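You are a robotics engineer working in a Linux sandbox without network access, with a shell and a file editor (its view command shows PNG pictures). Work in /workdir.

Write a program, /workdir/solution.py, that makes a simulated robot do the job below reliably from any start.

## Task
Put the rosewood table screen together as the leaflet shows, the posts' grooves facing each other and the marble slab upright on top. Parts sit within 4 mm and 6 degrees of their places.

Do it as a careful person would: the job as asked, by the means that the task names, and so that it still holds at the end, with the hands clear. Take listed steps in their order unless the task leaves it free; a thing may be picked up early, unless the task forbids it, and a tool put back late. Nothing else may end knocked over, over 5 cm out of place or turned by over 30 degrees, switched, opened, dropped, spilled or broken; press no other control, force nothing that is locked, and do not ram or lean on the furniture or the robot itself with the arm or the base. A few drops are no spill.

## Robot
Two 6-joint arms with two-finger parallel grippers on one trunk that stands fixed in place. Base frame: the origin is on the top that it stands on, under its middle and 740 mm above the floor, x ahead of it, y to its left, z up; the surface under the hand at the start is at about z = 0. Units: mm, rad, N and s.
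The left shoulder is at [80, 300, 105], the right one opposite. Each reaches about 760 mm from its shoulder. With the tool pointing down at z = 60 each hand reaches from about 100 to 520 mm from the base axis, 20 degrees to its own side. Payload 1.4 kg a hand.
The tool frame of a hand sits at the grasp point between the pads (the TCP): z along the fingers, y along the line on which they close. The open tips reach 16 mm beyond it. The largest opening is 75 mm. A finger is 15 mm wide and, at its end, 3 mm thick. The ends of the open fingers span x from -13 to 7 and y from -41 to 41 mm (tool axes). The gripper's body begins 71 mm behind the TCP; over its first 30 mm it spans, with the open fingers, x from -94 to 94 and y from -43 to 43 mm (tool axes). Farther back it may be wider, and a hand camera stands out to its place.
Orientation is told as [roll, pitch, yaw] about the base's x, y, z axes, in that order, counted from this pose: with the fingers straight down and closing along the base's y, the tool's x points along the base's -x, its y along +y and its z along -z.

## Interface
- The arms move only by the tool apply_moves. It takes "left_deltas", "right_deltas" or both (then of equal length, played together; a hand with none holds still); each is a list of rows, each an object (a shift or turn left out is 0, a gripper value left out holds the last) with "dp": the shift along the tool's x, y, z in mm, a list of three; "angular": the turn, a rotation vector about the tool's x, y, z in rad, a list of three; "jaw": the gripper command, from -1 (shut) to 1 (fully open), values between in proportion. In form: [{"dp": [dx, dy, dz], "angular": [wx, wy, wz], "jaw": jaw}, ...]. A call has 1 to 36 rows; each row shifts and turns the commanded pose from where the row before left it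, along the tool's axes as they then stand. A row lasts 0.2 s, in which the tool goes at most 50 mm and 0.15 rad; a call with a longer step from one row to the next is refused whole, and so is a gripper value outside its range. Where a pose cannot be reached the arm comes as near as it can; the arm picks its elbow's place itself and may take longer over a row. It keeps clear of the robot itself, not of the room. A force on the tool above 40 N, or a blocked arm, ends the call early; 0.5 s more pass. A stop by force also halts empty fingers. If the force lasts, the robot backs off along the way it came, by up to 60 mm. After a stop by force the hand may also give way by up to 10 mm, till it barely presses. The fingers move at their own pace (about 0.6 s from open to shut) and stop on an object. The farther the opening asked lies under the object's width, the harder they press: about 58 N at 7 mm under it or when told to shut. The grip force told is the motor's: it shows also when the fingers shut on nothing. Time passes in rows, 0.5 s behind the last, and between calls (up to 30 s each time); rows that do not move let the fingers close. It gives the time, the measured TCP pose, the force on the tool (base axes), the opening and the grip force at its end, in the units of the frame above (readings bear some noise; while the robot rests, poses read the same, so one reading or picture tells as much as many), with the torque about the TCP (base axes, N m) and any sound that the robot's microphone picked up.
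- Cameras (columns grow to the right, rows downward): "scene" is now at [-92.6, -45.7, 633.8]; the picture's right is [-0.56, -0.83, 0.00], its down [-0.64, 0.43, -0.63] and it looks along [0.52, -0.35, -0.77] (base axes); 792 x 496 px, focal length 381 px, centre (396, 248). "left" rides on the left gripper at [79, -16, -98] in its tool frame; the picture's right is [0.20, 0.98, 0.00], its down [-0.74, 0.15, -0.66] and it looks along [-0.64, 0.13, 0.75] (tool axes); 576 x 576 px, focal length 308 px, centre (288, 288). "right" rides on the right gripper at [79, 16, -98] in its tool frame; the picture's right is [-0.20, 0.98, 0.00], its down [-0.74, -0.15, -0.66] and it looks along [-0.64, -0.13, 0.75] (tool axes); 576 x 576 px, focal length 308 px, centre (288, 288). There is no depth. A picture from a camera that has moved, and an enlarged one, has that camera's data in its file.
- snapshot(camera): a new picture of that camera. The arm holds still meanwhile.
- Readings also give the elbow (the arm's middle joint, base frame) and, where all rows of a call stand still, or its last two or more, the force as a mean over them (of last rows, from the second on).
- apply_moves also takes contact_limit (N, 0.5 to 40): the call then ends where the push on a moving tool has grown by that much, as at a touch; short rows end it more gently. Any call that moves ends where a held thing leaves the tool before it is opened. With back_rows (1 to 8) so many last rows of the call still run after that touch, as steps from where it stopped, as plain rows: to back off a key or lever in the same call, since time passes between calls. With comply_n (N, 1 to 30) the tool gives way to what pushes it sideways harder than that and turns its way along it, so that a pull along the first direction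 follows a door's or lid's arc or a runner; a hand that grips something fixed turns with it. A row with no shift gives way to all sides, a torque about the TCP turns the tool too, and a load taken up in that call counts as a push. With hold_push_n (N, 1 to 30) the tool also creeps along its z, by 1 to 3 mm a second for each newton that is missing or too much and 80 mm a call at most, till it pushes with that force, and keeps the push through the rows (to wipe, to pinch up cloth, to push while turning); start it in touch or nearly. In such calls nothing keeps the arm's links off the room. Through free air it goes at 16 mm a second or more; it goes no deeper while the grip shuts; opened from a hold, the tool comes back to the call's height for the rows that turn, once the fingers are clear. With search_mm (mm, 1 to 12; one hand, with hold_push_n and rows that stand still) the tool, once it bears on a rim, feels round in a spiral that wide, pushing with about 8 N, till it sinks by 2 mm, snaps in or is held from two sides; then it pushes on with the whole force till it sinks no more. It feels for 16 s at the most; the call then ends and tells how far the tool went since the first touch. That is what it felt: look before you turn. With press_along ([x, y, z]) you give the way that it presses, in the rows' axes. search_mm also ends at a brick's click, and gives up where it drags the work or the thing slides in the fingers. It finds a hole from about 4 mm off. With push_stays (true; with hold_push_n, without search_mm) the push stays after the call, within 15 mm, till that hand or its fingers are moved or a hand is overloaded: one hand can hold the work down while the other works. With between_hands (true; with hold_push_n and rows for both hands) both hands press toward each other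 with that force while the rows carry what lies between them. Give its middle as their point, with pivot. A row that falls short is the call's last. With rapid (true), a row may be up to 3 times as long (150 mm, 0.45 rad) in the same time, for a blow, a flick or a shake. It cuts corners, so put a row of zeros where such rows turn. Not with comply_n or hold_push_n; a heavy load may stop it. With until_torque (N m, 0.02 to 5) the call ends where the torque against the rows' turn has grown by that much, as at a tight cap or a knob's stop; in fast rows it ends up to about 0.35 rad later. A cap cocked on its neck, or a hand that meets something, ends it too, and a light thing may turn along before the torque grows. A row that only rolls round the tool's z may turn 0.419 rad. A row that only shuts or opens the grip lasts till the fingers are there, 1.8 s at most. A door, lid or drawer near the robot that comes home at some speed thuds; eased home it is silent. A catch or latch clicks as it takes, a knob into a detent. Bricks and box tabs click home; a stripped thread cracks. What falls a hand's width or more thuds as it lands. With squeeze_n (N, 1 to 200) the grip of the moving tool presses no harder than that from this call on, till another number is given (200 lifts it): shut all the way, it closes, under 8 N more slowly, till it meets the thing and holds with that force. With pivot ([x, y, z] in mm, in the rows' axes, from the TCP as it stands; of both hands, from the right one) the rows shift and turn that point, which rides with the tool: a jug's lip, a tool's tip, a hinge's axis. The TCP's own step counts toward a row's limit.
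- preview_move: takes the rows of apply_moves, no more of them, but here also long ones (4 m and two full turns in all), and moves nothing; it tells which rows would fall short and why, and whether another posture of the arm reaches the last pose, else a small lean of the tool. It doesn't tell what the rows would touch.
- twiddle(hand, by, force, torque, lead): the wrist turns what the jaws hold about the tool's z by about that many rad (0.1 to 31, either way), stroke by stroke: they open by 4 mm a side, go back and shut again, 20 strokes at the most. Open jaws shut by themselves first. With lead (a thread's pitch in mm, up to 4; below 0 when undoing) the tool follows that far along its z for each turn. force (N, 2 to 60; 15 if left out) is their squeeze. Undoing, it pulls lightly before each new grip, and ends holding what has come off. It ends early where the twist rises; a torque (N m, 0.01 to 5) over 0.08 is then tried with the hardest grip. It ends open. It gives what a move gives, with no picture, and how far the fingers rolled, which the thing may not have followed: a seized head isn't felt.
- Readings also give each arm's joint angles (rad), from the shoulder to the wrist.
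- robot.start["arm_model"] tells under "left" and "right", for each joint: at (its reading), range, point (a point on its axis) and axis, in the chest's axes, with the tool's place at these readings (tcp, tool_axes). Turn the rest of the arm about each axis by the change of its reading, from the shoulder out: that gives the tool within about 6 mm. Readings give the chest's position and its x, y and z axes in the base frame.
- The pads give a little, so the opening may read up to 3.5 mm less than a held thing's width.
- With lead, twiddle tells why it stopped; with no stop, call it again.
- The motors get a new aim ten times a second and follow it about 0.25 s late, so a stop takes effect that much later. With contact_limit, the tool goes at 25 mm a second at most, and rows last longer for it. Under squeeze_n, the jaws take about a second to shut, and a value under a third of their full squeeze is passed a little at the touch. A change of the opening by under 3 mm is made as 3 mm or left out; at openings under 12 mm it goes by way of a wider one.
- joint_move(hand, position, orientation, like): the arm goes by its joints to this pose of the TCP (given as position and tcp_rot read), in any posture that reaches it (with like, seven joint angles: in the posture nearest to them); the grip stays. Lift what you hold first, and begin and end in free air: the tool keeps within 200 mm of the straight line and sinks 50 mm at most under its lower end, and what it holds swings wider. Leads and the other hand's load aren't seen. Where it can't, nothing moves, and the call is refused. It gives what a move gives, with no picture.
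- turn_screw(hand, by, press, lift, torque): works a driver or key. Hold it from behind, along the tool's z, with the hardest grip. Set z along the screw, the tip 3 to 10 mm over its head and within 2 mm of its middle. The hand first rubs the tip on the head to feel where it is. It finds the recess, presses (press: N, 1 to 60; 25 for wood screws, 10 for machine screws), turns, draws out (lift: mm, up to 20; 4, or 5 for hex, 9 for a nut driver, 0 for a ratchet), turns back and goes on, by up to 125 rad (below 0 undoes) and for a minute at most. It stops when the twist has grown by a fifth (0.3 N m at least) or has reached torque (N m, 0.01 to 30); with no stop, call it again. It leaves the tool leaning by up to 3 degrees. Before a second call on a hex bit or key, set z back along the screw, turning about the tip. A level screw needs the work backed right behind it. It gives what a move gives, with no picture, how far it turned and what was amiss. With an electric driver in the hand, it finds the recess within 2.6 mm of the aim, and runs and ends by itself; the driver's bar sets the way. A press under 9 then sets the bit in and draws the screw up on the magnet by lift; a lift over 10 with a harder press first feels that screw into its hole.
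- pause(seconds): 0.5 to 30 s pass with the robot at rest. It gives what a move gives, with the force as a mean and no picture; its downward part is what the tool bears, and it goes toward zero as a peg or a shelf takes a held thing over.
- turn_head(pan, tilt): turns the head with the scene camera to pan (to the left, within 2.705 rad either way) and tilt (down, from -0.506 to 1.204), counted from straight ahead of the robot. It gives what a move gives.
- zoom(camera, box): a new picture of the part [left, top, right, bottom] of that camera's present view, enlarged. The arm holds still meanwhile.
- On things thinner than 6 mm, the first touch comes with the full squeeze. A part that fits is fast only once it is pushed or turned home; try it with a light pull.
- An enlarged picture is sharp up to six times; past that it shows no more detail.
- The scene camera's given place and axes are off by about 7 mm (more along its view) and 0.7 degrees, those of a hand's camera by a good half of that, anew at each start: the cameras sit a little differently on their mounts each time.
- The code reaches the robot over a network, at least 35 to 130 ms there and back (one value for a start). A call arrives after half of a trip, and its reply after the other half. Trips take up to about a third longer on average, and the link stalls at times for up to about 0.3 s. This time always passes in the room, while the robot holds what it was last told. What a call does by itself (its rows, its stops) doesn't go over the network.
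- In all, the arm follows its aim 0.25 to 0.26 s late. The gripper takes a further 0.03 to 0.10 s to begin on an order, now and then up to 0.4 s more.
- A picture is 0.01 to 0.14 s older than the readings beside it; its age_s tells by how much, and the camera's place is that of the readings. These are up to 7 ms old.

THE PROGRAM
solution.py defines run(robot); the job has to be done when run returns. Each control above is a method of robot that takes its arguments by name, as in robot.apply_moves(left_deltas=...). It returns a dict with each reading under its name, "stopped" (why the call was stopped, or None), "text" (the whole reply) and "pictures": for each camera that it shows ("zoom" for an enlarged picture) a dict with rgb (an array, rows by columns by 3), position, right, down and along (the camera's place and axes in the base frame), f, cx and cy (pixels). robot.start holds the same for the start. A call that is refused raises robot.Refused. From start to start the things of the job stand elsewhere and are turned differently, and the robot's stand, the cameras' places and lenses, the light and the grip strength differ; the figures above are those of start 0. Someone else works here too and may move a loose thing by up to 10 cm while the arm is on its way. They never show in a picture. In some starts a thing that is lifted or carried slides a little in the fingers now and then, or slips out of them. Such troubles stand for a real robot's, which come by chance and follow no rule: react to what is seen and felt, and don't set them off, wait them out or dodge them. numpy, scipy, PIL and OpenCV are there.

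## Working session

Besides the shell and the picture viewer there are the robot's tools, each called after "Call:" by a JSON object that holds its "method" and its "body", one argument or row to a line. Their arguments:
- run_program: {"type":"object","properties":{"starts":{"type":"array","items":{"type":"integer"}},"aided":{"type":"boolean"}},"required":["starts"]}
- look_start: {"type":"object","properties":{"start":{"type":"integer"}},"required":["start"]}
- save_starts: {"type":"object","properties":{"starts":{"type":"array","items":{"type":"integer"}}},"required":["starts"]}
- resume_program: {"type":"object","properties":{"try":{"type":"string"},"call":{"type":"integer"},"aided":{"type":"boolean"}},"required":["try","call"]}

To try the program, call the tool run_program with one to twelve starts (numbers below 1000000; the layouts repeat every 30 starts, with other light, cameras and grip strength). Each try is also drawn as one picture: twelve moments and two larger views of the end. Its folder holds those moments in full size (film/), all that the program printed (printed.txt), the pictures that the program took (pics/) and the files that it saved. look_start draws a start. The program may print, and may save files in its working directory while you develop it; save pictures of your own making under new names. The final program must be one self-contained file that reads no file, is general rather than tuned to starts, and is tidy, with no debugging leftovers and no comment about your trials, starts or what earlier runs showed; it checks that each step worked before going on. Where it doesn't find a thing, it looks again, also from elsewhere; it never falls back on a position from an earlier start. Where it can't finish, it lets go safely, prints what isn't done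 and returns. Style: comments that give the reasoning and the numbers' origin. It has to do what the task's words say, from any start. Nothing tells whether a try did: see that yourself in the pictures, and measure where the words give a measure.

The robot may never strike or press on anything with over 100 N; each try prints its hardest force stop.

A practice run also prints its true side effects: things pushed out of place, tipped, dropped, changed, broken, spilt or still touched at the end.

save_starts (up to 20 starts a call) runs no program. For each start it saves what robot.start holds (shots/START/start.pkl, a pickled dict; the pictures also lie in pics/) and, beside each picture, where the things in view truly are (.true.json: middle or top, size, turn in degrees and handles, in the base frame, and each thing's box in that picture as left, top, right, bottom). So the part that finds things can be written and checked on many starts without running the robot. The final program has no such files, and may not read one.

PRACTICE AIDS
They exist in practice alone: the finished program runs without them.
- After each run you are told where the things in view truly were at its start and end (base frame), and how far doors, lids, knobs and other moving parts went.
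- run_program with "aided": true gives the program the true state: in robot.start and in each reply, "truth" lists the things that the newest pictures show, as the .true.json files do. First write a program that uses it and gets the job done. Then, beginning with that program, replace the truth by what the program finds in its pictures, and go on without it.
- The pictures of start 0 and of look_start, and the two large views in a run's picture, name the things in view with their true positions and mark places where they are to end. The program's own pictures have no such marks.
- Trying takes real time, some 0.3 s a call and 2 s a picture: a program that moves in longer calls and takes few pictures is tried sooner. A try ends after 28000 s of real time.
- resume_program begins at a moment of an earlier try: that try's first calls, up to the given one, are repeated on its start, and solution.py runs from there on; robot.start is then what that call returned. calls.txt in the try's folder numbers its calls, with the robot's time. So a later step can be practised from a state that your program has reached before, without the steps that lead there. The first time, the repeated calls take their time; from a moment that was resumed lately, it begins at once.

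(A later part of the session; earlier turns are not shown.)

```bash
cd /workdir; cat src/i_eyes.py
```

```text
# ---------------------------------------------------------------------------------------------
# Looking
# ---------------------------------------------------------------------------------------------

# Share of a model's edges that a fit finds: 0.4 to 0.85 if it is true, by the light; at most 0.33
# after a wide search in a wrong place, and under 0.2 on the bare table.
FOUND, STILL_THERE = 0.45, 0.27
LIKELY = {'leaflet': 0.15, 'post': 0.62, 'rail': 0.62}    # colour scores worth a closer look; else 0.5
HEAD_TILT = 0.887      # shows the table from the robot's foot to the leaflet
# The head is read more exactly than this, but fits err anew from each of its poses.  A millimetre
# of that between two tilts would be taken for four in the mount, and show when the head next pans.
HEAD_ERROR = spread(1.5, 0.05)
THINGS = ('holder', 'leaflet1', 'leaflet2', 'stand', 'post1', 'post2', 'rail', *SLOTS)


def node_of(camera):
    return f'{camera} camera'


def verdict(fit):
    """Whether a thing is there by this fit: True, False, or None if too little of it shows."""
    if fit is None or fit.shown < 0.12 and fit.support < 0.6:
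        return None
    return True if fit.support > STILL_THERE else False if fit.shown > 0.3 else None


class Eyes:
    def __init__(self, robot, belief, arms):
        self.robot, self.belief, self.arms = robot, belief, arms
        self.lenses = {camera: View(node_of(camera), picture) for camera, picture in robot.start['pictures'].items()}
        self.mounts = {}
        self.contents = {'holder': SLOTS}    # what stands in the things that are yet to be found
        self.fallen = set()                  # kinds of which a part may lie any way up
        self.unproven = set()                # fallen posts, whose grooves may have been out of sight
        self.last_seen = {}                  # where the thing of each kind was that has gone last
        self.mirages = np.zeros((0, 3))      # middles of things that were not there after all
        # The mounts are off by some 7 mm and 0.7 degrees, the hands' by half of that; most along the view.
        belief.put('head', None, camera_pose(robot.start['pictures']['scene']), HEAD_ERROR)
        belief.put(node_of('scene'), 'head', np.eye(4), spread([4, 4, 8], 0.5))

    def mount(self, side):
        """Learn where a resting hand's camera is said to sit."""
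        picture = self.robot.snapshot(camera=side)['pictures'][side]
        self.mounts[side] = inverse(NOMINAL[side].tool(self.belief.joints[side])) @ camera_pose(picture)
        self.belief.put(node_of(side), side, self.mounts[side], spread([2.5, 2.5, 5], 0.3))

    def view(self, camera, window=None):
        if window is None:
            picture = self.robot.snapshot(camera=camera)['pictures'][camera]
        else:
            picture = self.robot.zoom(camera=camera, box=window)['pictures']['zoom']
        if camera in SIDES:
            joints = self.arms[camera].solve(camera_pose(picture) @ inverse(self.mounts[camera]))
            if np.isfinite(joints).all():
                self.arms[camera].note_joints(joints, self.belief.opening[camera])
        return View(node_of(camera), picture, window and self.lenses[camera].grey)

    def turn_head(self, pan, tilt=HEAD_TILT):
        self.robot.turn_head(pan=float(pan), tilt=float(tilt))
        picture = self.robot.snapshot(camera='scene')['pictures']['scene']
        self.belief.put('head', None, camera_pose(picture), HEAD_ERROR)
        return View(node_of('scene'), picture)

    def close_up(self, camera, points, margin):
        """An enlarged view of these points of the base frame, with some mm round them."""
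        lens = self.lenses[camera]
        seen = apply(inverse(self.belief.pose(lens.camera)), points)
        if camera == 'scene' and not lens.covers(seen, 25).all():
            x, y, z = points.mean(0) - self.belief.pose('head')[:3, 3]
            self.turn_head(np.arctan2(y, x), min(np.arctan2(-z, np.hypot(x, y)), 1.2))
            seen = apply(inverse(self.belief.pose(lens.camera)), points)
        pixels, border = lens.project(seen), margin * lens.focal / np.maximum(seen[:, 2:], 50)
        low, high = np.clip([(pixels - border).min(0), (pixels + border).max(0)], 0, lens.size)
        share = max(((high - low) / lens.size).max(), 1 / 5)
        if share > 0.9:
            return self.view(camera)
        low = np.clip((low + high - share * lens.size) / 2, 0, (1 - share) * lens.size)
        return self.view(camera, np.r_[low, low + share * lens.size].round().tolist())

    def corners(self, names):
        return np.vstack([apply(self.belief.pose(name), shape_of(name).corners) for name in names])

    def freedoms(self, name):
        """Covariances of how a thing may have moved, when it has: the likely way first."""
        parent, pose = self.belief.parent[name], self.belief.local[name]
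        if parent is None:
            slides, into = on_table(name, pose, 10, 6), adjoint(shift(*shape_of(name).centre))
            return [slides] + [0.5 * slides + into @ spread(5, 2.5) @ into.T] * (name == 'panel')    # it may lean
        if parent in SIDES:
            # Between the pads it slides downward, and hardly turns.  Seen edge on, it would fit
            # many a wrong pose if it were given more freedom.
            down = np.r_[unit(self.belief.pose(parent)[2, :3] * [1, 0, 1]), 0, 0, 0]
            slides = spread([0.8, 0.3, 0.8], np.array([0.5, 1.5, 0.5])) + 7 ** 2 * np.outer(down, down)
            return [adjoint(inverse(pose)) @ cov @ adjoint(inverse(pose)).T
                    for cov in (slides, spread([5, 0.3, 5], np.array([0.5, 4, 0.5])))]
        if parent == 'holder':    # its slots are wide enough to lean in
            return [spread([0.7, 0.8, 0.4], np.array([6, 1.5, 1.5])), spread([2, 2, 5], np.array([10, 4, 3]))]
        if name in BARS:    # they can push the posts aside, or bind
            return [spread([2.5, 1.2, height], np.array([1.2, 0.7, 0.7])) for height in (0.7, 15)]
        splay = [spread(0.3, np.array([0.6, 3.0, 0.5]))] * (kind_of(name) == 'post')
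        return [spread([0.6, 0.8, 3], 1.5), *splay, spread([0.6, 0.8, 6], 1.5)]

    def around(self, eye):
        """The bodies other than the camera's own housing."""
        return [(owner, body, pose) for owner, body, pose in self.belief.bodies()
                if not body.holds(apply(inverse(pose), eye[None, :3, 3]), 3.0)[0]]

    def model(self, view, name):
        """The thing with all that stands in it, and whatever may hide them in this view."""
        belief, family = self.belief, self.belief.family(name)
        members = [(shape_of(member), np.eye(4) if member == name else belief.local[member]) for member in family]
        eye = belief.pose(view.camera)
        others = [(body, inverse(eye) @ pose, 8.0 if owner in SIDES and node_of(owner) != view.camera else 1.0)
                  for owner, body, pose in self.around(eye) if owner not in family]
        return members, others

    def fit(self, view, name, slack_cov=0.0):
        members, others = self.model(view, name)
        expected = self.belief.relative(view.camera, name)[0]
        return fit_model(view, members, expected, self.belief.doubt(view.camera, name) + slack_cov, others)

    def possible(self, view, name, fit):
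        """A part cannot be lower than its slot or seat, however well some parallel edge there fits.

        A leaflet faces its reader; turned round, its model would fit the ruled lines of the print.
        """
        if kind_of(name) == 'leaflet':
            return inverse(fit.pose)[Y, 3] < 0
        parent = self.belief.parent[name]
        seats = [pose for seat, pose in PLACES.get(parent, {}).items() if kind_of(seat) == kind_of(name)]
        return not seats or (inverse(self.belief.relative(view.camera, parent)[0]) @ fit.pose - seats[0])[2, 3] > -6

    def is_pinned(self, view, name, fit):
        """The edges of a post or rail that lies would fit anywhere along it, so its ends have to show."""
        return (kind_of(name) not in ('post', 'rail') or self.belief.parent[name] is not None
                or ends_show(view, shape_of(name), fit.pose, [other[:2] for other in self.model(view, name)[1]]))

    def recognise(self, view, name):
        """Correct the belief by this view of a thing.  True, False, or None if too little shows."""
        if name == 'slab' and node_of(self.belief.parent[name]) == view.camera:
            if slide := slide_of(view, SHAPES[name], self.belief.relative(view.camera, name)[0]):
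                self.belief.local[name] = self.belief.local[name] @ shift(z=-slide)
                self.belief.loosen(name, spread([1, 0.2, 1.5], 0.3))
        freedoms = self.freedoms(name)
        self.belief.loosen(name, 0.04 ** 2 * freedoms[0])
        fit, taken = self.fit(view, name), 0.0
        # The grip tells that a held part is there.  Where it is, the head may judge only if much of it shows.
        held = self.belief.parent[name] in SIDES
        shown = 0.45 if held and view.camera == node_of('scene') else 0.12
        # Stand and holder have too many edges for a wrong fit to find a good third of them.
        least = STILL_THERE if held else 0.36 if name in PLACES else FOUND
        for freedom in freedoms:
            moved = fit and self.fit(view, name, freedom)
            if (moved and moved.shown > shown and moved.support > least and self.possible(view, name, moved)
                    and outdoes(view, moved, fit)
                    and (gap(fit.pose, moved.pose)[0] < 10 or self.is_pinned(view, name, moved))):
                fit, taken = moved, freedom
        self.belief.loosen(name, taken)
        if verdict(fit):
            self.belief.observe(view.camera, name, fit.pose, fit.information)
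        return verdict(fit)

    def view_of(self, camera, names):
        doubt = max(np.sqrt(self.belief.doubt(node_of(camera), name).diagonal()[:3].max()) for name in names)
        points = self.corners([member for name in names for member in self.belief.family(name)])
        return self.close_up(camera, points, 14 + 2.5 * doubt)

    def look(self, camera, names):
        """Look at the things in one picture; tells for each whether it was there."""
        view = self.view_of(camera, names)
        return {name: self.recognise(view, name) for name in names}

    def measure(self, camera, names):
        """Measure things against the stand, unless the stand itself is not where it is expected."""
        view = self.view_of(camera, ['stand', *names])
        if self.recognise(view, 'stand') is not False:
            for name in names:
                self.recognise(view, name)

    def has_risen(self, camera, name):
        """Whether a thing that should lie on the table is seen to have been pulled up."""
        view = self.close_up(camera, self.corners([name]), 40)
        down, up = self.fit(view, name), self.fit(view, name, spread([1.5, 1.5, 15], np.array([3, 3, 1])))
        return bool(down and up and outdoes(view, up, down) and (self.belief.pose(view.camera) @ up.pose)[2, 3] > 7)

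    def notches(self, camera, name):
        """How clearly, from 0 to 1, the groove's notch shows in a standing post's top, for each quarter turn.

        The groove's long edges are dark on dark, and tell much less.
        """
        view, scores = self.view_of(camera, [name]), np.zeros(4)
        for quarter in range(4):
            if fit := self.fit(view, name, self.freedoms(name)[0]):
                x, y, z = fit.edges.points.T
                notch = agreement(view, fit.pose, fit.edges)[(x > 0) & (np.abs(y) < 5) & (z > POST_LENGTH - 0.1)]
                scores[quarter] = notch.sum() / max(len(notch), 8)
            self.belief.relabel(name, turn(Z, 90 * DEG))
        return scores

    def forget(self, name):
        if self.belief.parent[name] is not None or kind_of(name) == 'bracket':
            self.fallen.add(kind_of(name))
        self.last_seen[kind_of(name)] = self.corners([name]).mean(0) * [1, 1, 0]
        self.contents[name] = {member: self.belief.local[member] for member in self.belief.family(name)[1:]}
        self.belief.drop(name)

    def refute(self, name):
        """Forget a thing that is not where it was believed to be; what was seen there may deceive again."""
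        self.mirages = np.vstack([self.mirages, apply(self.belief.pose(name), shape_of(name).centre[None])])
        self.forget(name)

    def on_table(self):
        return [name for name in self.belief.things()
                if self.belief.parent[name] is None and kind_of(name) != 'leaflet']

    def forget_loose_parts(self):
        """When the work is stuck, one of them may have been taken for another."""
        for name in self.on_table():
            if kind_of(name) in ORDER:
                self.forget(name)

    def review(self):
        """Look again at all that is known, and forget what has gone."""
        for name in self.on_table():
            view = self.view_of('scene', [name])
            if self.recognise(view, name) is False:
                self.refute(name)
                continue
            # Parts that stand in it are partly hidden: good enough to count them, not to measure them.
            for member in self.belief.family(name)[1:]:
                if verdict(self.fit(view, member)) is False and self.recognise(view, member) is False:
                    self.forget(member)

    def missing(self, kind=None):
        """The things to be looked for; what stands in a missing thing will be found with it."""
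        elsewhere = [member for name, members in self.contents.items() if name not in self.belief.parent
                     for member in members]
        return [name for name in THINGS if kind in (None, kind_of(name))
                and name not in self.belief.parent and name not in elsewhere]

    def lacking(self):
        """A leaflet is only an obstacle, and one that the head cannot see is out of the way."""
        return [name for name in self.missing() if kind_of(name) != 'leaflet']

    def suppose(self, name, parent, pose):
        self.belief.put(name, parent, pose, spread(0.1, 0.1))
        self.belief.loosen(name, self.freedoms(name)[-1])
        for member, place in self.contents.get(name, {}).items():
            self.belief.put(member, name, place, spread([0.7, 0.7, 0.3], 0.8))

    def credit(self, view, name, fit):
        """How strongly edges and colours speak for a fit; 0 if they leave doubt."""
        members, others = self.model(view, name)
        others = [(shape, fit.pose @ place) for shape, place in members[1:]] + [other[:2] for other in others]
        # A true fit matches by 0.7 or more.  A leaflet is printed all over, so there only the edges tell.
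        match = 0.85 if kind_of(name) == 'leaflet' else colour_match(view, shape_of(name), fit.pose, others)
        # Colour makes up for the faint edges of dark wood; the light parts look just like their holder.
        colour = 0.4 * (match - 0.7) * (name == 'holder' or shape_of(name).colour != 'boxwood')
        middle = apply(self.belief.pose(view.camera) @ fit.pose, shape_of(name).centre[None])
        deceived = min((np.linalg.norm(self.mirages - middle, axis=1) < 25).sum(), 3)
        if fit.support + colour < FOUND + 0.04 * deceived or match < 0.6:
            return 0.0
        # The empty slot has the panel's colour and edges like its own, but no carving.
        carving = agreement(view, fit.pose, fit.edges)[fit.edges.carved]
        if name == 'panel' and carving.sum() < 0.35 * carving.size + 4:
            return 0.0
        # Each edge that is found speaks for a model, and each that is missing against it.
        # A post that is taken end for end has nearly as many, but its match is 0.1 lower.
        return (fit.support - STILL_THERE) * fit.edges.weights.sum() + 200 * match

    def identify(self, camera, guesses):
        """Enlarge the place of these guesses (kind, parent, pose) and take the one that fits best.

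        Returns the thing's name, or None, and whether it is sure.
        """
        belief = self.belief
        points = [apply(belief.pose(parent) @ pose, SHAPES[kind].corners) for kind, parent, pose in guesses]
        view, trials = self.close_up(camera, np.vstack(points), 30), []
        for kind, parent, pose in guesses:
            for name in self.missing(kind)[:1]:
                self.suppose(name, parent, pose)
                fit = self.fit(view, name)
                if fit and fit.shown > 0.35 and self.possible(view, name, fit):
                    off = (belief.pose(view.camera) @ fit.pose - belief.pose(name))[:3] @ [*SHAPES[kind].centre, 1]
                    if credit := self.credit(view, name, fit):
                        trials.append((credit, fit, np.linalg.norm(off), name, parent, pose))
                belief.drop(name)
        if not trials:
            return None, False
        _, fit, distance, name, *place = max(trials, key=lambda trial: trial[0])
        self.suppose(name, *place)
        # A leaflet's fit can be millimetres off, which must not be put down to the camera.
        belief.observe(view.camera, name, fit.pose, fit.information / (25 if kind_of(name) == 'leaflet' else 1))
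        if kind_of(name) == 'post' and 'post' in self.fallen:
            self.unproven.add(name)
        # A fit that has come a long way may have stopped short of the truth; for a leaflet that will do.
        return name, (distance < 18 or kind_of(name) == 'leaflet') and self.is_pinned(view, name, fit)

    def try_usual_places(self, camera, kind):
        """A part that has got away may well be in a slot or seat, and look there like one that lies."""
        for parent, places in PLACES.items():
            for pose in (pose for seat, pose in places.items() if kind_of(seat) == kind):
                taken = any(gap(pose, self.belief.local[name])[0] < 10 for name in self.belief.family(parent)[1:])
                if parent in self.belief.parent and kind in self.fallen and self.missing(kind) and not taken:
                    poses = pose @ turn(Z, np.arange(4 if kind == 'post' else 1) * 90 * DEG)
                    self.identify(camera, [(kind, parent, turned) for turned in poses])
        if kind == 'panel' and kind in self.fallen and self.missing(kind):
            self.try_carving(camera)

    def try_carving(self, camera):
        """A fallen panel may lie on the holder or lean on anything; its carving tells how."""
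        view = self.close_up(camera, self.last_seen['panel'][None], 130)
        poses = [max(self.belief.pose(view.camera) @ pose @ PANEL_TURNS, key=lambda pose: pose[2, Z])
                 for pose in carved_faces(view)]
        if guesses := [('panel', None, pose) for pose in poses if -20 < pose[2] @ [*SHAPES['panel'].centre, 1] < 100]:
            self.identify(camera, guesses)

    def ground_panel(self):
        """One view leaves the height of a fallen panel in doubt, but it rests on the table or the holder."""
        belief, skin = self.belief, SHAPES['panel'].skin
        for _ in range(3):
            pose = belief.pose('panel')
            footprint = apply(inverse(belief.pose('holder')) @ pose, skin) * [1, 1, 0]
            over = SHAPES['holder'].holds(footprint + 10 * UP, -3.0)
            heights = apply(pose, skin)[:, 2] - HOLDER_TOP * over
            if abs(heights.min()) < 8:
                rate = np.r_[pose[2, :3], np.cross(skin[heights.argmin()], pose[2, :3])]
                belief.observe(None, 'panel', shift(z=-heights.min()) @ pose, np.outer(rate, rate) / 0.5 ** 2)

    def survey(self):
        """Search the whole table with the head's camera."""
        if not self.lacking():
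            return
        shots = [(self.turn_head(pan), self.belief.pose('head')) for pan in (0.35, -0.7)]
        for kind in dict.fromkeys(map(kind_of, THINGS)):
            self.try_usual_places('scene', kind)
            for view, head in shots:
                self.comb('scene', view, head @ self.belief.local[view.camera], kind)

    def glance(self, side):
        """Take in all that a hand's camera sees."""
        view = self.view(side)
        for name in self.on_table():
            self.recognise(view, name)
        for kind in dict.fromkeys(map(kind_of, self.lacking())):
            self.try_usual_places(side, kind)
            self.comb(side, view, self.belief.pose(view.camera), kind)

    def in_sight(self, side, q, points):
        """For each posture, which points the hand's camera would see well."""
        cameras = self.belief.linkage(side).tool(q) @ self.mounts[side]
        rays = points - cameras[:, None, :3, 3]
        seen, distance = rays @ cameras[:, :3, :3], np.linalg.norm(rays, axis=2)
        # The fingers cover the lower half of the picture.
        return (self.lenses[side].covers(seen, 110) & (seen[..., 1] < 0)
                & (distance < 420) & (rays[..., 2] < -0.55 * distance))

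    def hidden(self, points):
        """Which of the points the head's camera cannot see."""
        eye = self.belief.pose(node_of('scene'))[:3, 3]
        hidden = np.zeros(len(points), bool)
        for _, body, pose in self.belief.bodies():
            hidden |= body.hides(apply(inverse(pose), eye[None])[0], apply(inverse(pose), points), 5.0)
            hidden &= ~body.holds(apply(inverse(pose), points), 5.0)
        return hidden

    def comb(self, camera, view, eye, kind):
        """Try the likeliest places for a missing kind of thing in one view."""
        if not self.missing(kind):
            return
        covered = silhouettes(view, eye, [piece[1:] for piece in self.around(eye)], 1)
        found = [place for rest in self.rests(kind) for place in search(view, eye, covered, kind, rest)]
        found = [(score, pose, apply(pose, SHAPES[kind].centre[None])) for score, pose in found
                 if score > LIKELY.get(kind, 0.5)]
        tried = []
        # A thing that has fallen or been moved is seldom over 100 mm from where it was.
        for _, pose, centre in sorted(found, key=lambda place: max(
                np.linalg.norm(place[2] - self.last_seen.get(kind, place[2])) - 100, 0) / 300 - place[0]):
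            if not self.missing(kind) or len(tried) > 2:
                break
            taken = any(shape_of(name).holds(apply(inverse(at), centre), 12.0)[0]
                        for name, at in self.belief.scene().items())
            if not taken and all(np.linalg.norm(centre - other) > 15 for other in tried):
                tried.append(centre)
                self.make_sure(camera, kind, pose)

    def make_sure(self, camera, kind, pose):
        """Identify what lies at a likely place; if that leaves doubt, once more from where the fit ended."""
        for _ in range(2):
            name, sure = self.identify(camera, self.look_alikes(kind, pose))
            if sure or name is None:
                return
            kind, pose = kind_of(name), self.belief.pose(name)
            self.belief.drop(name)

    def rests(self, kind):
        return RESTS.get(kind, [])[:None if kind in self.fallen else 1]

    def look_alikes(self, kind, pose):
        """Guesses that show much the same patch of colour."""
        centre = shift(*(pose @ [*SHAPES[kind].centre, 1])[:2])
        if kind in ('holder', 'stand'):
            return [(kind, None, centre @ end @ inverse(centre) @ pose) for end in BOTH_WAYS]
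        if kind not in ('post', 'rail'):
            return [(kind, None, pose)]
        length = pose[:3, Z if kind == 'post' else X]
        lying = centre @ turn(Z, np.arctan2(length[1], length[0]))
        return [('rail', None, lying)] + [('post', None, lying @ end @ rest)
                                          for rest in self.rests('post') for end in BOTH_WAYS]
```

```bash
cd /workdir; cat src/b_parts.py; cat dev/st.py; cat dev/so.py; ls runs | tail -20
```

```text
# ---------------------------------------------------------------------------------------------
# The kit.  All sizes were measured in enlarged pictures of the parts, to about 0.2 mm.
# ---------------------------------------------------------------------------------------------

FOOT_TOP = 27.6        # height of the stand's feet and beam
POST_X = 78.0          # centre mortises, from the middle of the stand
BRACKET_Y = 29.0       # outer mortises, from the middle of a foot
POST_LENGTH = 125.0    # above the shoulder
TENON_X = 73.5         # ends of panel, rail and slab, from their middle
GROOVE_X = 74.0        # floors of the grooves, from the middle of the stand
PANEL_HEIGHT = 38.4
OVAL_X = 33.2          # middles of the ovals that are carved in its faces
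RAIL_HEIGHT = 16.0
SLAB_HEIGHT = 165.0
HOLDER_TOP = 20.8
SLOT_DEPTH = 14.8
LEAFLET_TOP = (135.0, 265.0)    # its upper edge, behind and above the lower one


def stand_shape():
    """x along the beam, origin on the table."""
    width = (64.1, 92.0)
    end = prism([(47.8, 0), (63.3, 0), (63.3, 9), (60.9, 16.7), (47.8, 24)], X, width)
    foot = [box(width, (-47.8, 47.8), (3.9, FOOT_TOP))]
    foot += both([end, box(width, (34.5, 47.8), (0, 3.9))], Y)
    beam = box((-64.1, 64.1), (-8.8, 8.8), (14, FOOT_TOP))
    mortises = [box((-6.25, 6.25), (-6.25, 6.25), (9, FOOT_TOP)) + [POST_X, 0, 0]]
    mortises += both([box((-4.25, 4.25), (-9.25, 9.25), (13, FOOT_TOP)) + [POST_X, BRACKET_Y, 0]], Y)
    return Shape(both(foot, X) + [beam], 'rosewood', holes=both(mortises, X))


def post_shape():
    """Upright, groove toward +x, origin at the shoulder above the square tenon."""
    length = (0, POST_LENGTH)
    return Shape([box((-9, 4), (-10, 10), length), *both([box((4, 9), (4.5, 10), length)], Y),
                  chamfered(6, 6, (-18, 0), below=(1.5, 2))], 'rosewood')


def bracket_shape():
    """Upright, straight edge toward +x, origin at the shoulder above the tenon."""
    carved = [(-16.5, 0), (-17.5, 7), (-13.5, 14.5), (-5.8, 20.5), (-5.5, 31), (-2, 40), (6, 45),
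              (7, 55), (11.5, 62), (17.9, 62.7)]
    slices = [prism([low, high, (18, high[1]), (18, low[1])], Y, (-4, 4))
              for low, high in zip(carved, carved[1:])]
    return Shape(slices + [chamfered(9, 4, (-14, 0), below=(1.3, 2))], 'boxwood')


def oval(side):
    """The outer (1) or inner (-1) edge of a carved oval, from its middle."""
    angles = np.arange(-6, 7) * np.pi / 12
    end = np.c_[11.1 + (15.3 + 0.75 * side) * np.cos(angles), (10 + 0.75 * side) * np.sin(angles)]
    half = np.vstack([end, [(x, end[-1, 1]) for x in (5.5, 0, -5.5)]])
    return np.vstack([half, -half])


def panel_shape():
    """x along it, origin under its middle (as for the rail and the slab)."""
    ovals = [np.insert(oval(side) + [OVAL_X, PANEL_HEIGHT / 2], Y, 4, axis=1) for side in (1, -1)]
    return Shape([chamfered(TENON_X, 4, (0, PANEL_HEIGHT), (1.3, 2.5), (1.3, 2.5))], 'boxwood',
                 carving=both(both(ovals, X), Y))


def rail_shape():
    section = [(y * side, z) for side in (-1, 1) for y, z in ((7.8, 0), (9, 1.2), (9, 14.8), (7.8, 16))]
    return Shape([prism(section, X, (-68.2, 68.2)),
                  chamfered(TENON_X, 4, (0, RAIL_HEIGHT), (1.3, 2), (1.3, 2))], 'rosewood', rounded=[0])


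def slab_shape():
    return Shape([box((-67.8, 67.8), (-7, 7), (0, SLAB_HEIGHT)),
                  chamfered(TENON_X, 4, (0, 70), below=(1.3, 2.5))], 'rosewood')


def holder_shape():
    """x from the brackets toward the slab, origin on the table under the panel."""
    return Shape([box((-71.7, 64.6), (-86, 86), (0, HOLDER_TOP))], 'boxwood')


def leaflet_shape():
    """An easel, y away from the reader, origin under the middle of its front edge."""
    ridge = [np.multiply(LEAFLET_TOP, k / 6) for k in range(7)] + [(193, 0)]
    slices = [np.unique(prism([a, b, (b[0], 0), (a[0], 0)], X, (-210, 210)), axis=0)
              for a, b in zip(ridge, ridge[1:])]
    return Shape(slices, 'paper', step=8.0)


SHAPES = {'stand': stand_shape(), 'post': post_shape(), 'bracket': bracket_shape(),
          'panel': panel_shape(), 'rail': rail_shape(), 'slab': slab_shape(),
          'holder': holder_shape(), 'leaflet': leaflet_shape()}


def kind_of(name):
    """Things and seats of one kind are told apart by a number: 'post1', 'post2'."""
    return name.rstrip('0123456789')


def shape_of(name):
    return SHAPES[kind_of(name)]


# How things rest on the table, with the middle of their footprint over the origin.
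# The first is how a thing is delivered or set down; the others come only of a fall.
FLAT = shift(0, PANEL_HEIGHT / 2, 4) @ turn(X, 90 * DEG)
RESTS = {'post': [shift(53.5, 0, 9 + roll % 2) @ turn(Y, -90 * DEG) @ turn(Z, roll * 90 * DEG) for roll in range(4)],
         'bracket': [shift(z=14)] + [shift(24, 0, height) @ turn(Y, -90 * DEG) @ turn(Z, roll * DEG)
                                     for roll, height in ((90, 4), (-90, 4), (180, 18))],
         'panel': [np.eye(4), shift(-PANEL_HEIGHT / 2, 0, TENON_X) @ turn(Y, 90 * DEG), FLAT],
         **{kind: [np.eye(4)] for kind in ('stand', 'rail', 'holder', 'leaflet')}}

# Where the parts stand in the holder as it is delivered.
SLOTS = {**{f'bracket{n + 1}': shift(-48, y, HOLDER_TOP) for n, y in enumerate((-60, -20, 20, 60))},
         'panel': shift(0, 0, 6) @ turn(Z, 90 * DEG), 'slab': shift(46.4, 0, 6) @ turn(Z, 90 * DEG)}

# Where they belong on the stand: grooves and straight edges face inward.
SEATS = {'post1': shift(POST_X, 0, FOOT_TOP) @ turn(Z, np.pi), 'post2': shift(-POST_X, 0, FOOT_TOP),
         **{f'bracket{n + 1}': shift(x * POST_X, y * BRACKET_Y, FOOT_TOP) @ turn(Z, -y * 90 * DEG)
            for n, (x, y) in enumerate(((1, 1), (-1, 1), (1, -1), (-1, -1)))},
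         'panel': shift(z=FOOT_TOP), 'rail': shift(z=FOOT_TOP + PANEL_HEIGHT),
         'slab': shift(z=FOOT_TOP + PANEL_HEIGHT + RAIL_HEIGHT)}
PLACES = {'holder': SLOTS, 'stand': SEATS}
BARS = ('panel', 'rail', 'slab')    # these slide down the posts' grooves
ORDER = ('post', 'bracket', *BARS)

# How far a part travels from the mouth of its mortise or grooves down to its seat.
TRAVEL = {'post': 18.0, 'bracket': 14.0, 'panel': POST_LENGTH, 'rail': POST_LENGTH - PANEL_HEIGHT,
          'slab': POST_LENGTH - PANEL_HEIGHT - RAIL_HEIGHT}

# In N, from how far the arm sags under them.
WEIGHTS = {'stand': 2.5, 'post': 0.4, 'bracket': 0.1, 'panel': 0.4, 'rail': 0.4, 'slab': 3.0}

# Turns that leave a part as it was.
HALF_TURN = turn(Z, np.pi)
BOTH_WAYS = np.array([np.eye(4), HALF_TURN])
# The panel's carving is the same upside down, too, which matters only once it has fallen over.
PANEL_TURNS = [end @ shift(z=PANEL_HEIGHT / 2) @ turn(X, angle) @ shift(z=-PANEL_HEIGHT / 2)
               for angle in (0, np.pi) for end in BOTH_WAYS]
SYMMETRIES = {'post': BOTH_WAYS[:1], 'bracket': BOTH_WAYS[:1], 'panel': BOTH_WAYS, 'rail': BOTH_WAYS, 'slab': BOTH_WAYS}


"""load a saved state offline: from st import *; job=load('026_start45',377)"""
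import sys,pickle,io,contextlib,os,time
_cwd=os.getcwd(); os.makedirs('/tmp/stw',exist_ok=True); os.chdir('/tmp/stw')
exec(open('/workdir/dev/core.py').read()+open('/workdir/dev/dbg.py').read())
os.chdir(_cwd)
print=_print
def load(run,call):
    j=_restore(pickle.load(open(f'/workdir/runs/{run}/state_{call}.pkl','rb')),None)
    j.__dict__.setdefault('truings',0)
    return j
def planner(j):
    standing,filled=j.progress()
    return Planner(j.room,j.belief.scene(),standing,filled,j.failed)
import pickle,sys,glob,cv2
from u import sheet
d=glob.glob(f"/workdir/runs/0*{sys.argv[1]}")[0];O=pickle.load(open(d+'/ov.pkl','rb'));idx=[]
for a in sys.argv[2:]:
    idx+=list(range(len(O)))[slice(*[int(x) if x else None for x in a.split(':')])] if ':' in a else [int(a)]
sheet([cv2.imdecode(O[i],1)[...,::-1] for i in idx],'/tmp/a.png',cols=4 if len(idx)>6 else 3)
063_start183
064_start170
065_start170
066_start170
067_start170
068_start170
069_start170
070_start170
071_start170
072_start190
072_start191
072_start192
072_start193
072_start194
072_start195
072_start196
072_start197
072_start198
072_start199
073_start191
```

```bash
cd /workdir; cat src/e_vision.py
```

```text
# ---------------------------------------------------------------------------------------------
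# Seeing: fitting edge models to pictures, and searching pictures by colour
# ---------------------------------------------------------------------------------------------

Edges = namedtuple('Edges', 'points ways weights siblings air carved')
Fit = namedtuple('Fit', 'pose information support shown edges')
MODEL_ERROR = 0.2      # mm by which one edge of a model may be off, all along it
HALO = 0.2             # mm by which blur and rounded corners widen or narrow a whole outline
PIXEL_ERROR = 0.4      # scatter of a single sample of an edge


def camera_pose(picture):
    axes = np.array([picture['right'], picture['down'], picture['along']], float).T
    return make_pose(Rotation.from_matrix(axes).as_matrix(), picture['position'])


class View:
    """One picture, taken by the camera that is this node of the belief.

    A whole picture is mostly grey table and wall; an enlarged one is told what grey looks like.
    """

    def __init__(self, camera, picture, grey=None):
        self.camera, self.rgb = camera, picture['rgb'].astype(np.float32)
        self.grey = np.maximum(np.median(self.rgb[::4, ::4], (0, 1)), 1) if grey is None else grey
        self.focal = picture['f']
        self.middle = np.array([picture['cx'], picture['cy']]) - 0.5    # pixel centres are whole
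        self.size = np.array(self.rgb.shape[1::-1])
        red, green, blue = np.moveaxis(self.rgb, 2, 0)
        # Rosewood in glare is as bright as the table, so colour differences count as edges too.
        channels = np.dstack([(red + green + blue) / 3, 1.2 * (red - green), 0.8 * (green - blue)])
        self.channels = cv2.GaussianBlur(channels, (0, 0), 0.8)

    def project(self, points):
        """Pixels of points given in the camera's frame."""
        return self.middle + self.focal * points[..., :2] / np.maximum(points[..., 2:], 1.0)

    def covers(self, points, border=4):
        pixels = self.project(points)
        return ((pixels > border) & (pixels < self.size - 1 - border)).all(-1) & (points[..., 2] > 20)

    def normals(self, pose, edges):
        """Pixels of the edge samples, the edges' unit normals there, and pixels per mm."""
        points = apply(pose, edges.points)
        pixels = self.project(points)
        along = unit(self.project(apply(pose, edges.points + 0.2 * edges.ways)) - pixels)
        return pixels, along[:, ::-1] * [-1, 1], self.focal / np.maximum(points[:, 2], 1.0)

    def motion(self, pose, points):
        """Sideways motion of the points, in mm as the camera sees it, for each twist of the pose."""
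        seen = apply(pose, points)
        across = (np.eye(3)[:2] - (seen[:, :2] / seen[:, 2:])[..., None] * np.eye(3)[2]) @ pose[:3, :3]
        return np.concatenate([across, np.cross(points[:, None], across)], 2)

    def nearest_edges(self, pixels, normals, reach):
        """The clearest edge within about `reach` pixels along each normal: pixel, clarity 0..1."""
        offsets = np.arange(-np.ceil(2.5 * reach + 1), np.ceil(2.5 * reach + 1) + 0.1, 0.5)
        profile = 0
        for beside in (-2.0, 0.0, 2.0):
            line = (pixels + beside * normals[:, ::-1] * [-1, 1])[:, None]
            line = (line + offsets[:, None] * normals[:, None]).astype(np.float32)
            profile = profile + cv2.remap(self.channels, line, None, cv2.INTER_LINEAR,
                                          borderMode=cv2.BORDER_REPLICATE) / 3
        slope = np.linalg.norm(profile[:, 4:] - profile[:, :-4], axis=2) / 2
        before, at, after, offsets = slope[:, :-2], slope[:, 1:-1], slope[:, 2:], offsets[3:-3]
        peaks = np.where((at > after) & (at >= before), at, 0)
        best = np.arange(len(at)), (np.sqrt(peaks) * np.exp(-0.5 * (offsets / reach) ** 2)).argmax(1)
        bend = np.minimum(before[best] - 2 * at[best] + after[best], -1e-6)
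        offset = offsets[best[1]] + np.clip(0.25 * (before[best] - after[best]) / bend, -0.25, 0.25)
        # A slope of 2.5 grey levels a pixel stands well out of the cameras' grain.
        return pixels + offset[:, None] * normals, peaks[best] ** 2 / (peaks[best] ** 2 + 2.5 ** 2)

    def colour(self, name):
        """How much each pixel looks like a material, from its ratios to the picture's grey."""
        logs = np.log((cv2.GaussianBlur(self.rgb, (0, 0), 0.8) / self.grey + 0.08) / 1.08)
        red, yellow = logs[..., 0] - logs[..., 1], logs[..., :2].mean(2) - logs[..., 2]

        def ramp(value, low, high):
            return np.clip((value - low) / (high - low), 0, 1)

        # The grey table stays within 0.05 of 0; rosewood has red >= 0.1 even in glare and less
        # yellow than red; the pale woods have about twice as much yellow as red.
        if name == 'rosewood':
            return ramp(red, 0.03, 0.11) * ramp(1.3 * red - yellow, -0.08, 0.0)
        if name == 'boxwood':
            return ramp(yellow, 0.12, 0.25) * ramp(yellow - 1.4 * red, 0.0, 0.08)
        return ramp(logs.mean(2) + 2 * np.clip(yellow, 0, 0.15), 0.0, 1.1) * ramp(-yellow, -0.3, -0.2)    # paper


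def edge_maps(channels, factor, border):
    """Soft maps of a picture's edges in eight directions, shrunk by a factor and given a border."""
    small = cv2.resize(channels, None, fx=factor, fy=factor, interpolation=cv2.INTER_AREA)
    small = cv2.GaussianBlur(small, (0, 0), 0.9)
    across, down = cv2.Sobel(small, -1, 1, 0) / 8, cv2.Sobel(small, -1, 0, 1) / 8
    slopes = [np.linalg.norm(across * np.cos(a) + down * np.sin(a), axis=2)
              for a in np.arange(8, dtype=np.float32) * np.float32(np.pi / 8)]
    return [np.pad(np.tanh(np.maximum(slopes[k] - 0.5 * slopes[k - 4], 0) / 3), border) for k in range(8)]


def map_of(normals):
    """Which of the eight maps has the edges with these normals."""
    return np.round(np.arctan2(normals[:, 1], normals[:, 0]) / (np.pi / 8)).astype(int) % 8


def visible_edges(view, members, pose, others):
    """The edge samples that should show, and the share of the model's own that this is.

    `members` are shapes with their poses in one rigid frame, whose pose before the camera is
    `pose`; `others` are bodies with their poses before the camera, and a margin for each.
    """
    parts, total = [], 0
    for shape, place in members:
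        shown, air = shape.seen_from(inverse(pose @ place)[:3, 3])
        total += shown.sum()
        seen = apply(pose @ place, shape.points)
        shown &= view.covers(seen)
        seen -= 0.5 * unit(seen)
        mates = [(body, pose @ at, 0.0) for body, at in members if at is not place]
        for body, at, margin in mates + others:
            back = inverse(at)
            shown[shown] = ~body.hides(back[:3, 3], apply(back, seen[shown]), margin)
        parts.append((apply(place, shape.points[shown]), shape.ways[shown] @ place[:3, :3].T,
                      np.where(air[shown], 1.0, 0.5), shape.siblings[shown], air[shown], shape.carved[shown]))
    edges = Edges(*map(np.concatenate, zip(*parts)))
    return edges, len(edges.points) / max(total, 1)


def likely_poses(view, edges, pose, cov, count=3):
    """Poses, among those that the covariance allows, whose edges lie on edges of the picture.

    Mostly the model is just shifted in the picture, so every shift is tried; the changes of its
    look are covered by random draws.
    """
    edges = Edges(*(field[::len(edges.points) // 130 + 1] for field in edges))
    motion = view.motion(pose, edges.points)
    common = motion.mean(0)
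    scale = np.median(view.normals(pose, edges)[2])
    shifts = common @ cov @ common.T + 0.5 * np.eye(2)
    warp = np.sqrt(np.einsum('nik,kl,nil->', motion - common, cov, motion - common) / len(motion))
    factor = min(1.0, 1.6 / scale, 22 / (scale * np.sqrt(np.trace(shifts))))
    reach = int(2.8 * np.sqrt(shifts.diagonal().max()) * scale * factor) + 1
    maps = edge_maps(view.channels, factor, reach)
    steps = np.arange(-reach, reach + 1) / (scale * factor)
    steps = np.dstack(np.meshgrid(steps, steps))
    unlikely = 0.006 * np.einsum('yxi,ij,yxj->yx', steps, np.linalg.inv(shifts), steps)
    follow = cov @ common.T @ np.linalg.inv(shifts)    # the likeliest twist for a shift
    random = np.random.default_rng(0)
    draws = random.multivariate_normal(np.zeros(6), 1.5 * cov, int(np.clip(10 * warp ** 2, 1, 90)))
    draws[0] = 0
    found = []
    for draw in draws - draws @ (follow @ common).T:
        pixels, normals, _ = view.normals(pose @ twist(draw), edges)
        score = np.zeros(unlikely.shape, np.float32)
        for (x, y), k, weight in zip(((pixels + 0.5) * factor).astype(int), map_of(normals), edges.weights):
            patch = maps[k][y:y + 2 * reach + 1, x:x + 2 * reach + 1]
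            if x >= 0 and y >= 0 and patch.shape == score.shape:
                score += patch if weight == 1 else weight * patch
        score = score / edges.weights.sum() - unlikely
        for _ in range(2):
            y, x = np.unravel_index(score.argmax(), score.shape)
            found.append((score[y, x], motion @ draw + steps[y, x]))
            score[max(y - 2, 0):y + 3, max(x - 2, 0):x + 3] = -1
    chosen = []
    for _, moved in sorted(found, key=lambda item: -item[0]):
        if len(chosen) < count and all(np.linalg.norm(moved - other, axis=1).mean() > 1.5 for other in chosen):
            chosen.append(moved)
    rates = motion.reshape(-1, 6)
    solve = np.linalg.solve(np.eye(6) + cov @ rates.T @ rates / 10, cov @ rates.T / 10)
    return [pose @ twist(solve @ moved.ravel()) for moved in chosen]


def refine(view, edges, pose, expected, cov, reaches):
    """Pull the model onto the nearest edges, which are sought within ever fewer mm.

    The halo is fitted as a seventh unknown, or a thin part's width would pass for its distance.
    """
    prior, halo = np.linalg.inv(np.pad(cov, (0, 1)) + np.diag([0] * 6 + [HALO ** 2])), 0.0
    for reach in reaches:
        pixels, normals, scale = view.normals(pose, edges)
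        reach = max(reach * np.median(scale), 0.9)
        targets, clarity = view.nearest_edges(pixels, normals, reach)
        # The samples of one edge share its model error, so together they count as two.
        variance = (PIXEL_ERROR / scale) ** 2 + MODEL_ERROR ** 2 * np.maximum(edges.siblings / 2, 1)
        for _ in range(3):
            miss = ((targets - view.project(apply(pose, edges.points))) * normals).sum(1) - halo * edges.air * scale
            agree = edges.weights * clarity / (1 + (miss / reach) ** 2) ** 2
            rates = np.c_[np.einsum('ni,nik->nk', normals, view.motion(pose, edges.points)), edges.air]
            weighted = rates.T * (agree / variance)
            information = weighted @ rates
            pull = weighted @ (miss / scale) + prior @ np.r_[untwist(inverse(pose) @ expected), -halo]
            step = np.linalg.solve(information + prior, pull)
            pose, halo = pose @ twist(step[:6]), halo + step[6]
    information -= np.outer(information[6], information[6]) / (information + prior)[6, 6]
    return pose, information[:6, :6], agree.sum() / edges.weights.sum()


def fit_model(view, members, expected, cov, others):
    """Fit the members, as one rigid body, near their expected pose; None if too little shows."""
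    cov = cov + spread(0.05, 0.02)
    edges, _ = visible_edges(view, members, expected, others)
    if len(edges.points) < 20:
        return None
    motion = view.motion(expected, edges.points)
    doubt = np.sqrt(np.einsum('nik,kl,nil->', motion, cov, motion) / len(motion))
    starts = [expected] + (likely_poses(view, edges, expected, cov) if doubt > 0.8 else [])

    def merit(result):
        off = untwist(inverse(expected) @ result[0])
        return result[2] - 0.003 * off @ np.linalg.solve(cov, off)

    pose = max((refine(view, edges, start, expected, cov, (min(doubt, 1.6), 1.0, 0.6))
                for start in starts), key=merit)[0]
    edges, shown = visible_edges(view, members, pose, others)
    if len(edges.points) < 20:
        return None
    return Fit(*refine(view, edges, pose, expected, cov, (0.6, 0.45, 0.4)), shown, edges)


def agreement(view, pose, edges, reach=0.6):
    """How clearly the picture has an edge within about so many mm of each sample, from 0 to 1."""
    pixels, normals, scale = view.normals(pose, edges)
    reach = max(reach * np.median(scale), 0.9)
    targets, clarity = view.nearest_edges(pixels, normals, reach)
    return clarity / (1 + (((targets - pixels) * normals).sum(1) / reach) ** 2) ** 2


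def slide_of(view, shape, pose):
    """How far a tall thing has slid down along its long edges, which leaves only its ends to tell."""
    def evidence(slide):
        slid = pose @ shift(z=-slide)
        edges, _ = visible_edges(view, [(shape, np.eye(4))], slid, [])
        ends = Edges(*(field[np.abs(edges.ways[:, 1]) > 0.9] for field in edges))
        return (agreement(view, slid, ends, 1.2) - 0.3).sum() if len(ends.points) else 0.0

    found = {slide: evidence(slide) for slide in np.arange(0, 24.0)}
    slide = max(found, key=found.get)
    return slide if slide > 1 and found[slide] > max(found[0] + 1.5, 0.8) else 0.0


def outdoes(view, fit, other):
    """Whether a fit explains the picture clearly better than another of the same model.

    Short of a great gain, only the edges that the two put in different places have a say: along
    the line of sight a pose can stray by several millimetres and gain 0.1 on all the rest.
    """
    pixels, normals, scale = view.normals(fit.pose, fit.edges)
    apart = np.abs(((view.normals(other.pose, fit.edges)[0] - pixels) * normals).sum(1)) > 0.8 * scale
    gains = agreement(view, fit.pose, fit.edges) - agreement(view, other.pose, fit.edges) - 0.1
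    gain = (fit.edges.weights * gains)[apart].sum()
    return fit.support > other.support + (0.0 if gain > 2.5 else 0.16)


def probes(kind, rest):
    """Points that have the thing's colour, and pairs of points of which at least one has not."""
    random = np.random.default_rng(0)
    if kind == 'leaflet':
        # The blank margin of its face, and the air beside it.
        face = turn(X, -np.arctan2(*LEAFLET_TOP))
        height = np.hypot(*LEAFLET_TOP)
        rim = [(x, 0, z, 0, 0, sign) for x in np.linspace(-190, 190, 9) for z, sign in ((0, -1), (height, 1))]
        rim += [(210 * sign, 0, z, sign, 0, 0) for z in np.linspace(20, height - 20, 9) for sign in (-1, 1)]
        rim = random.permutation(np.array(rim))
        outside = apply(face, rim[:, :3] + 10 * rim[:, 3:])
        return apply(face, rim[:, :3] - 8 * rim[:, 3:]), outside, outside
    shape = SHAPES[kind]
    corners = apply(rest, shape.corners)
    cloud = random.uniform(corners.min(0) - [12, 12, 0], corners.max(0) + [12, 12, 0], (6000, 3))
    own = apply(inverse(rest), cloud)
    inside = cloud[shape.holds(own, -2.5)][:36]
    skin = apply(rest, shape.skin)
    away = np.linalg.norm(cloud[:1500, None, :2] - skin[::3, :2], axis=2).min(1)
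    ring = cloud[:1500][(away > 7) & (away < 11)] * [1, 1, 0]
    # As many at the ends as along the sides, or the table's wooden rim would pass for a post.
    bearings = np.arctan2(*(ring[:, :2] / np.abs(ring[:, :2]).max(0)).T)
    ring = ring[np.cos(bearings - np.arange(36)[:, None] * 137.5 * DEG).argmax(1)]
    # Seen at a slant the thing covers the table behind it, but not the air above that spot.
    return inside, ring, ring + [0, 0, corners[:, 2].max()]


def silhouettes(view, eye, bodies, grow):
    """Mask of the pixels that these bodies (with poses in the base frame) cover."""
    mask = np.zeros(view.rgb.shape[:2], np.uint8)
    for body, pose in bodies:
        for solid in body.solids:
            seen = apply(inverse(eye) @ pose, solid)
            if (seen[:, 2] > 20).sum() >= 3:
                outline = cv2.convexHull(view.project(seen[seen[:, 2] > 20]).astype(np.int32))
                cv2.fillConvexPoly(mask, outline, 1)
                cv2.polylines(mask, [outline], True, 1, 2 * grow + 1)
    return mask > 0


def colour_match(view, shape, pose, others):
    """How well a thing's colour fills its outline and ends there: 1 at best, 0 by chance.

    The poses of the thing and of the other bodies are in the camera's frame.
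    """
    looks, free = view.colour(shape.colour), ~silhouettes(view, np.eye(4), others, 2)
    own, wider = (silhouettes(view, np.eye(4), [(shape, pose)], int(grow * view.focal / pose[2, 3])) for grow in (0, 6))
    inside, beside = looks[own & free], looks[wider & ~own & free]
    return (inside.sum() + 1) / (inside.size + 1) - beside.sum() / (beside.size + 1)


def ends_show(view, shape, pose, others):
    """Whether both ends of a long thing are in sight, and its colour stops at them.

    Only the ends tell a post from the rail or from the table's wooden rim, and its top from its foot.
    """
    looks, free = view.colour(shape.colour), ~silhouettes(view, np.eye(4), others, 2)
    way = 15 * np.eye(3)[np.ptp(shape.corners, axis=0).argmax()]
    own, *slid = (silhouettes(view, np.eye(4), [(shape, pose @ shift(*k * way))], 1) for k in (0, 1, -1))
    ends = [(free[own & ~back], looks[on & ~own & free]) for on, back in (slid, slid[::-1])]
    return view.covers(apply(pose, shape.corners)).all() and all(
        tip.sum() > 0.5 * tip.size and beyond.sum() <= 0.5 * beyond.size for tip, beyond in ends)


def moments_of(outline):
    """Area, centroid and covariance of what lies within an outline."""
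    m = cv2.moments(outline.astype(np.float32))
    area = max(m['m00'], 1e-9)
    first, second = [m['m10'], m['m01']], [[m['mu20'], m['mu11']], [m['mu11'], m['mu02']]]
    return area, np.array(first) / area, np.array(second) / area


def carved_faces(view):
    """Poses before the camera at which the panel's ovals would match a pair of thin dark rings."""
    bright = view.channels[..., 0]
    dark = bright < 0.85 * cv2.morphologyEx(bright, cv2.MORPH_CLOSE, np.ones((13, 13)))
    outlines, tree = cv2.findContours(dark.astype(np.uint8), cv2.RETR_CCOMP, cv2.CHAIN_APPROX_SIMPLE)
    rings = [moments_of(outline) for k, outline in enumerate(outlines) if tree[0, k, 2] >= 0
             and cv2.contourArea(outline) > max(0.92 * cv2.contourArea(cv2.convexHull(outline)), 300)]

    def marks(rings):
        """Points that stay the same in a slanted view: on the line between the rings, and farthest off it."""
        along = unit(rings[1][1] - rings[0][1])
        across = along[::-1] * [-1, 1]
        return np.array([middle + sign * reach for _, middle, cov in rings for sign in (1, -1) for reach in (
            along / np.sqrt(along @ np.linalg.solve(cov, along)), cov @ across / np.sqrt(across @ cov @ across))])

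    model = np.insert(marks([moments_of(oval(1) + [x, 0]) for x in (-OVAL_X, OVAL_X)]), Z, 0, axis=1)
    for pair in itertools.combinations(rings, 2):
        _, turns, shifts, errors = cv2.solvePnPGeneric(model, (marks(pair) - view.middle) / view.focal, np.eye(3), None,
                                                       flags=cv2.SOLVEPNP_IPPE)
        for rotation, place, error in zip(turns, shifts, errors):
            if error * place[2] < 0.6:
                yield twist(np.vstack([place, rotation])[:, 0]) @ turn(X, np.pi) @ shift(z=-8) @ FLAT


def lookup(view, eye, image, points, default):
    """The image's values at points of the base frame; the default outside the picture."""
    seen = apply(inverse(eye), points)
    x, y = np.moveaxis(np.clip(view.project(seen) + 0.5, 0, view.size - 1).astype(int), -1, 0)
    return np.where(view.covers(seen, 0), image[y, x], default)


def search(view, eye, covered, kind, rest):
    """Places on the table where the colours fit the thing lying as `rest`: (score, pose), best first.

    Pixels that are `covered` by something known count neither for nor against it.
    """
    unknown = 0.3
    looks = np.where(covered, unknown, view.colour(SHAPES[kind].colour))
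    inside, low, high = probes(kind, rest)
    # Cell and angle are such that a probe moves by less than its distance from the outline.
    cell = {'leaflet': 10, 'holder': 6}.get(kind, 4)
    yaws = np.arange(0, 2 * np.pi, 1.4 * cell / SHAPES[kind].radius)
    spots = np.mgrid[-50:680:cell, -690:690:cell, 0:1].reshape(3, -1).T.astype(float)
    anchor = inside[np.linalg.norm(inside[:, :2], axis=1).argmin()] * [1, 1, 0]
    spots = spots[lookup(view, eye, looks, spots + [0, 0, inside[:, 2].min() + 4], 0) > 0.45]
    spots, turns = spots.repeat(len(yaws), 0), np.tile(np.arange(len(yaws)), len(spots))
    turned = [apply(turn(Z, yaws), points - anchor) for points in (inside, low, high)]
    for count, keep in ((4, 30000), (12, 3000), (36, 300)):
        on, near, above = (lookup(view, eye, looks, spots[:, None] + points[turns, :count], unknown)
                           for points in turned)
        score = on.mean(1) - np.minimum(near, above).mean(1)
        best = np.argsort(-score)[:keep]
        spots, turns, score = spots[best], turns[best], score[best]
    found = []
    for spot, k, value in zip(spots, turns, score):
        pose = shift(*spot) @ turn(Z, yaws[k]) @ shift(*-anchor) @ rest
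        centre = pose[:3] @ [*SHAPES[kind].centre, 1]
        if all(np.linalg.norm(centre - other) > 0.35 * SHAPES[kind].radius for _, _, other in found):
            found.append((value, pose, centre))
    return [(value, pose) for value, pose, _ in found]
```

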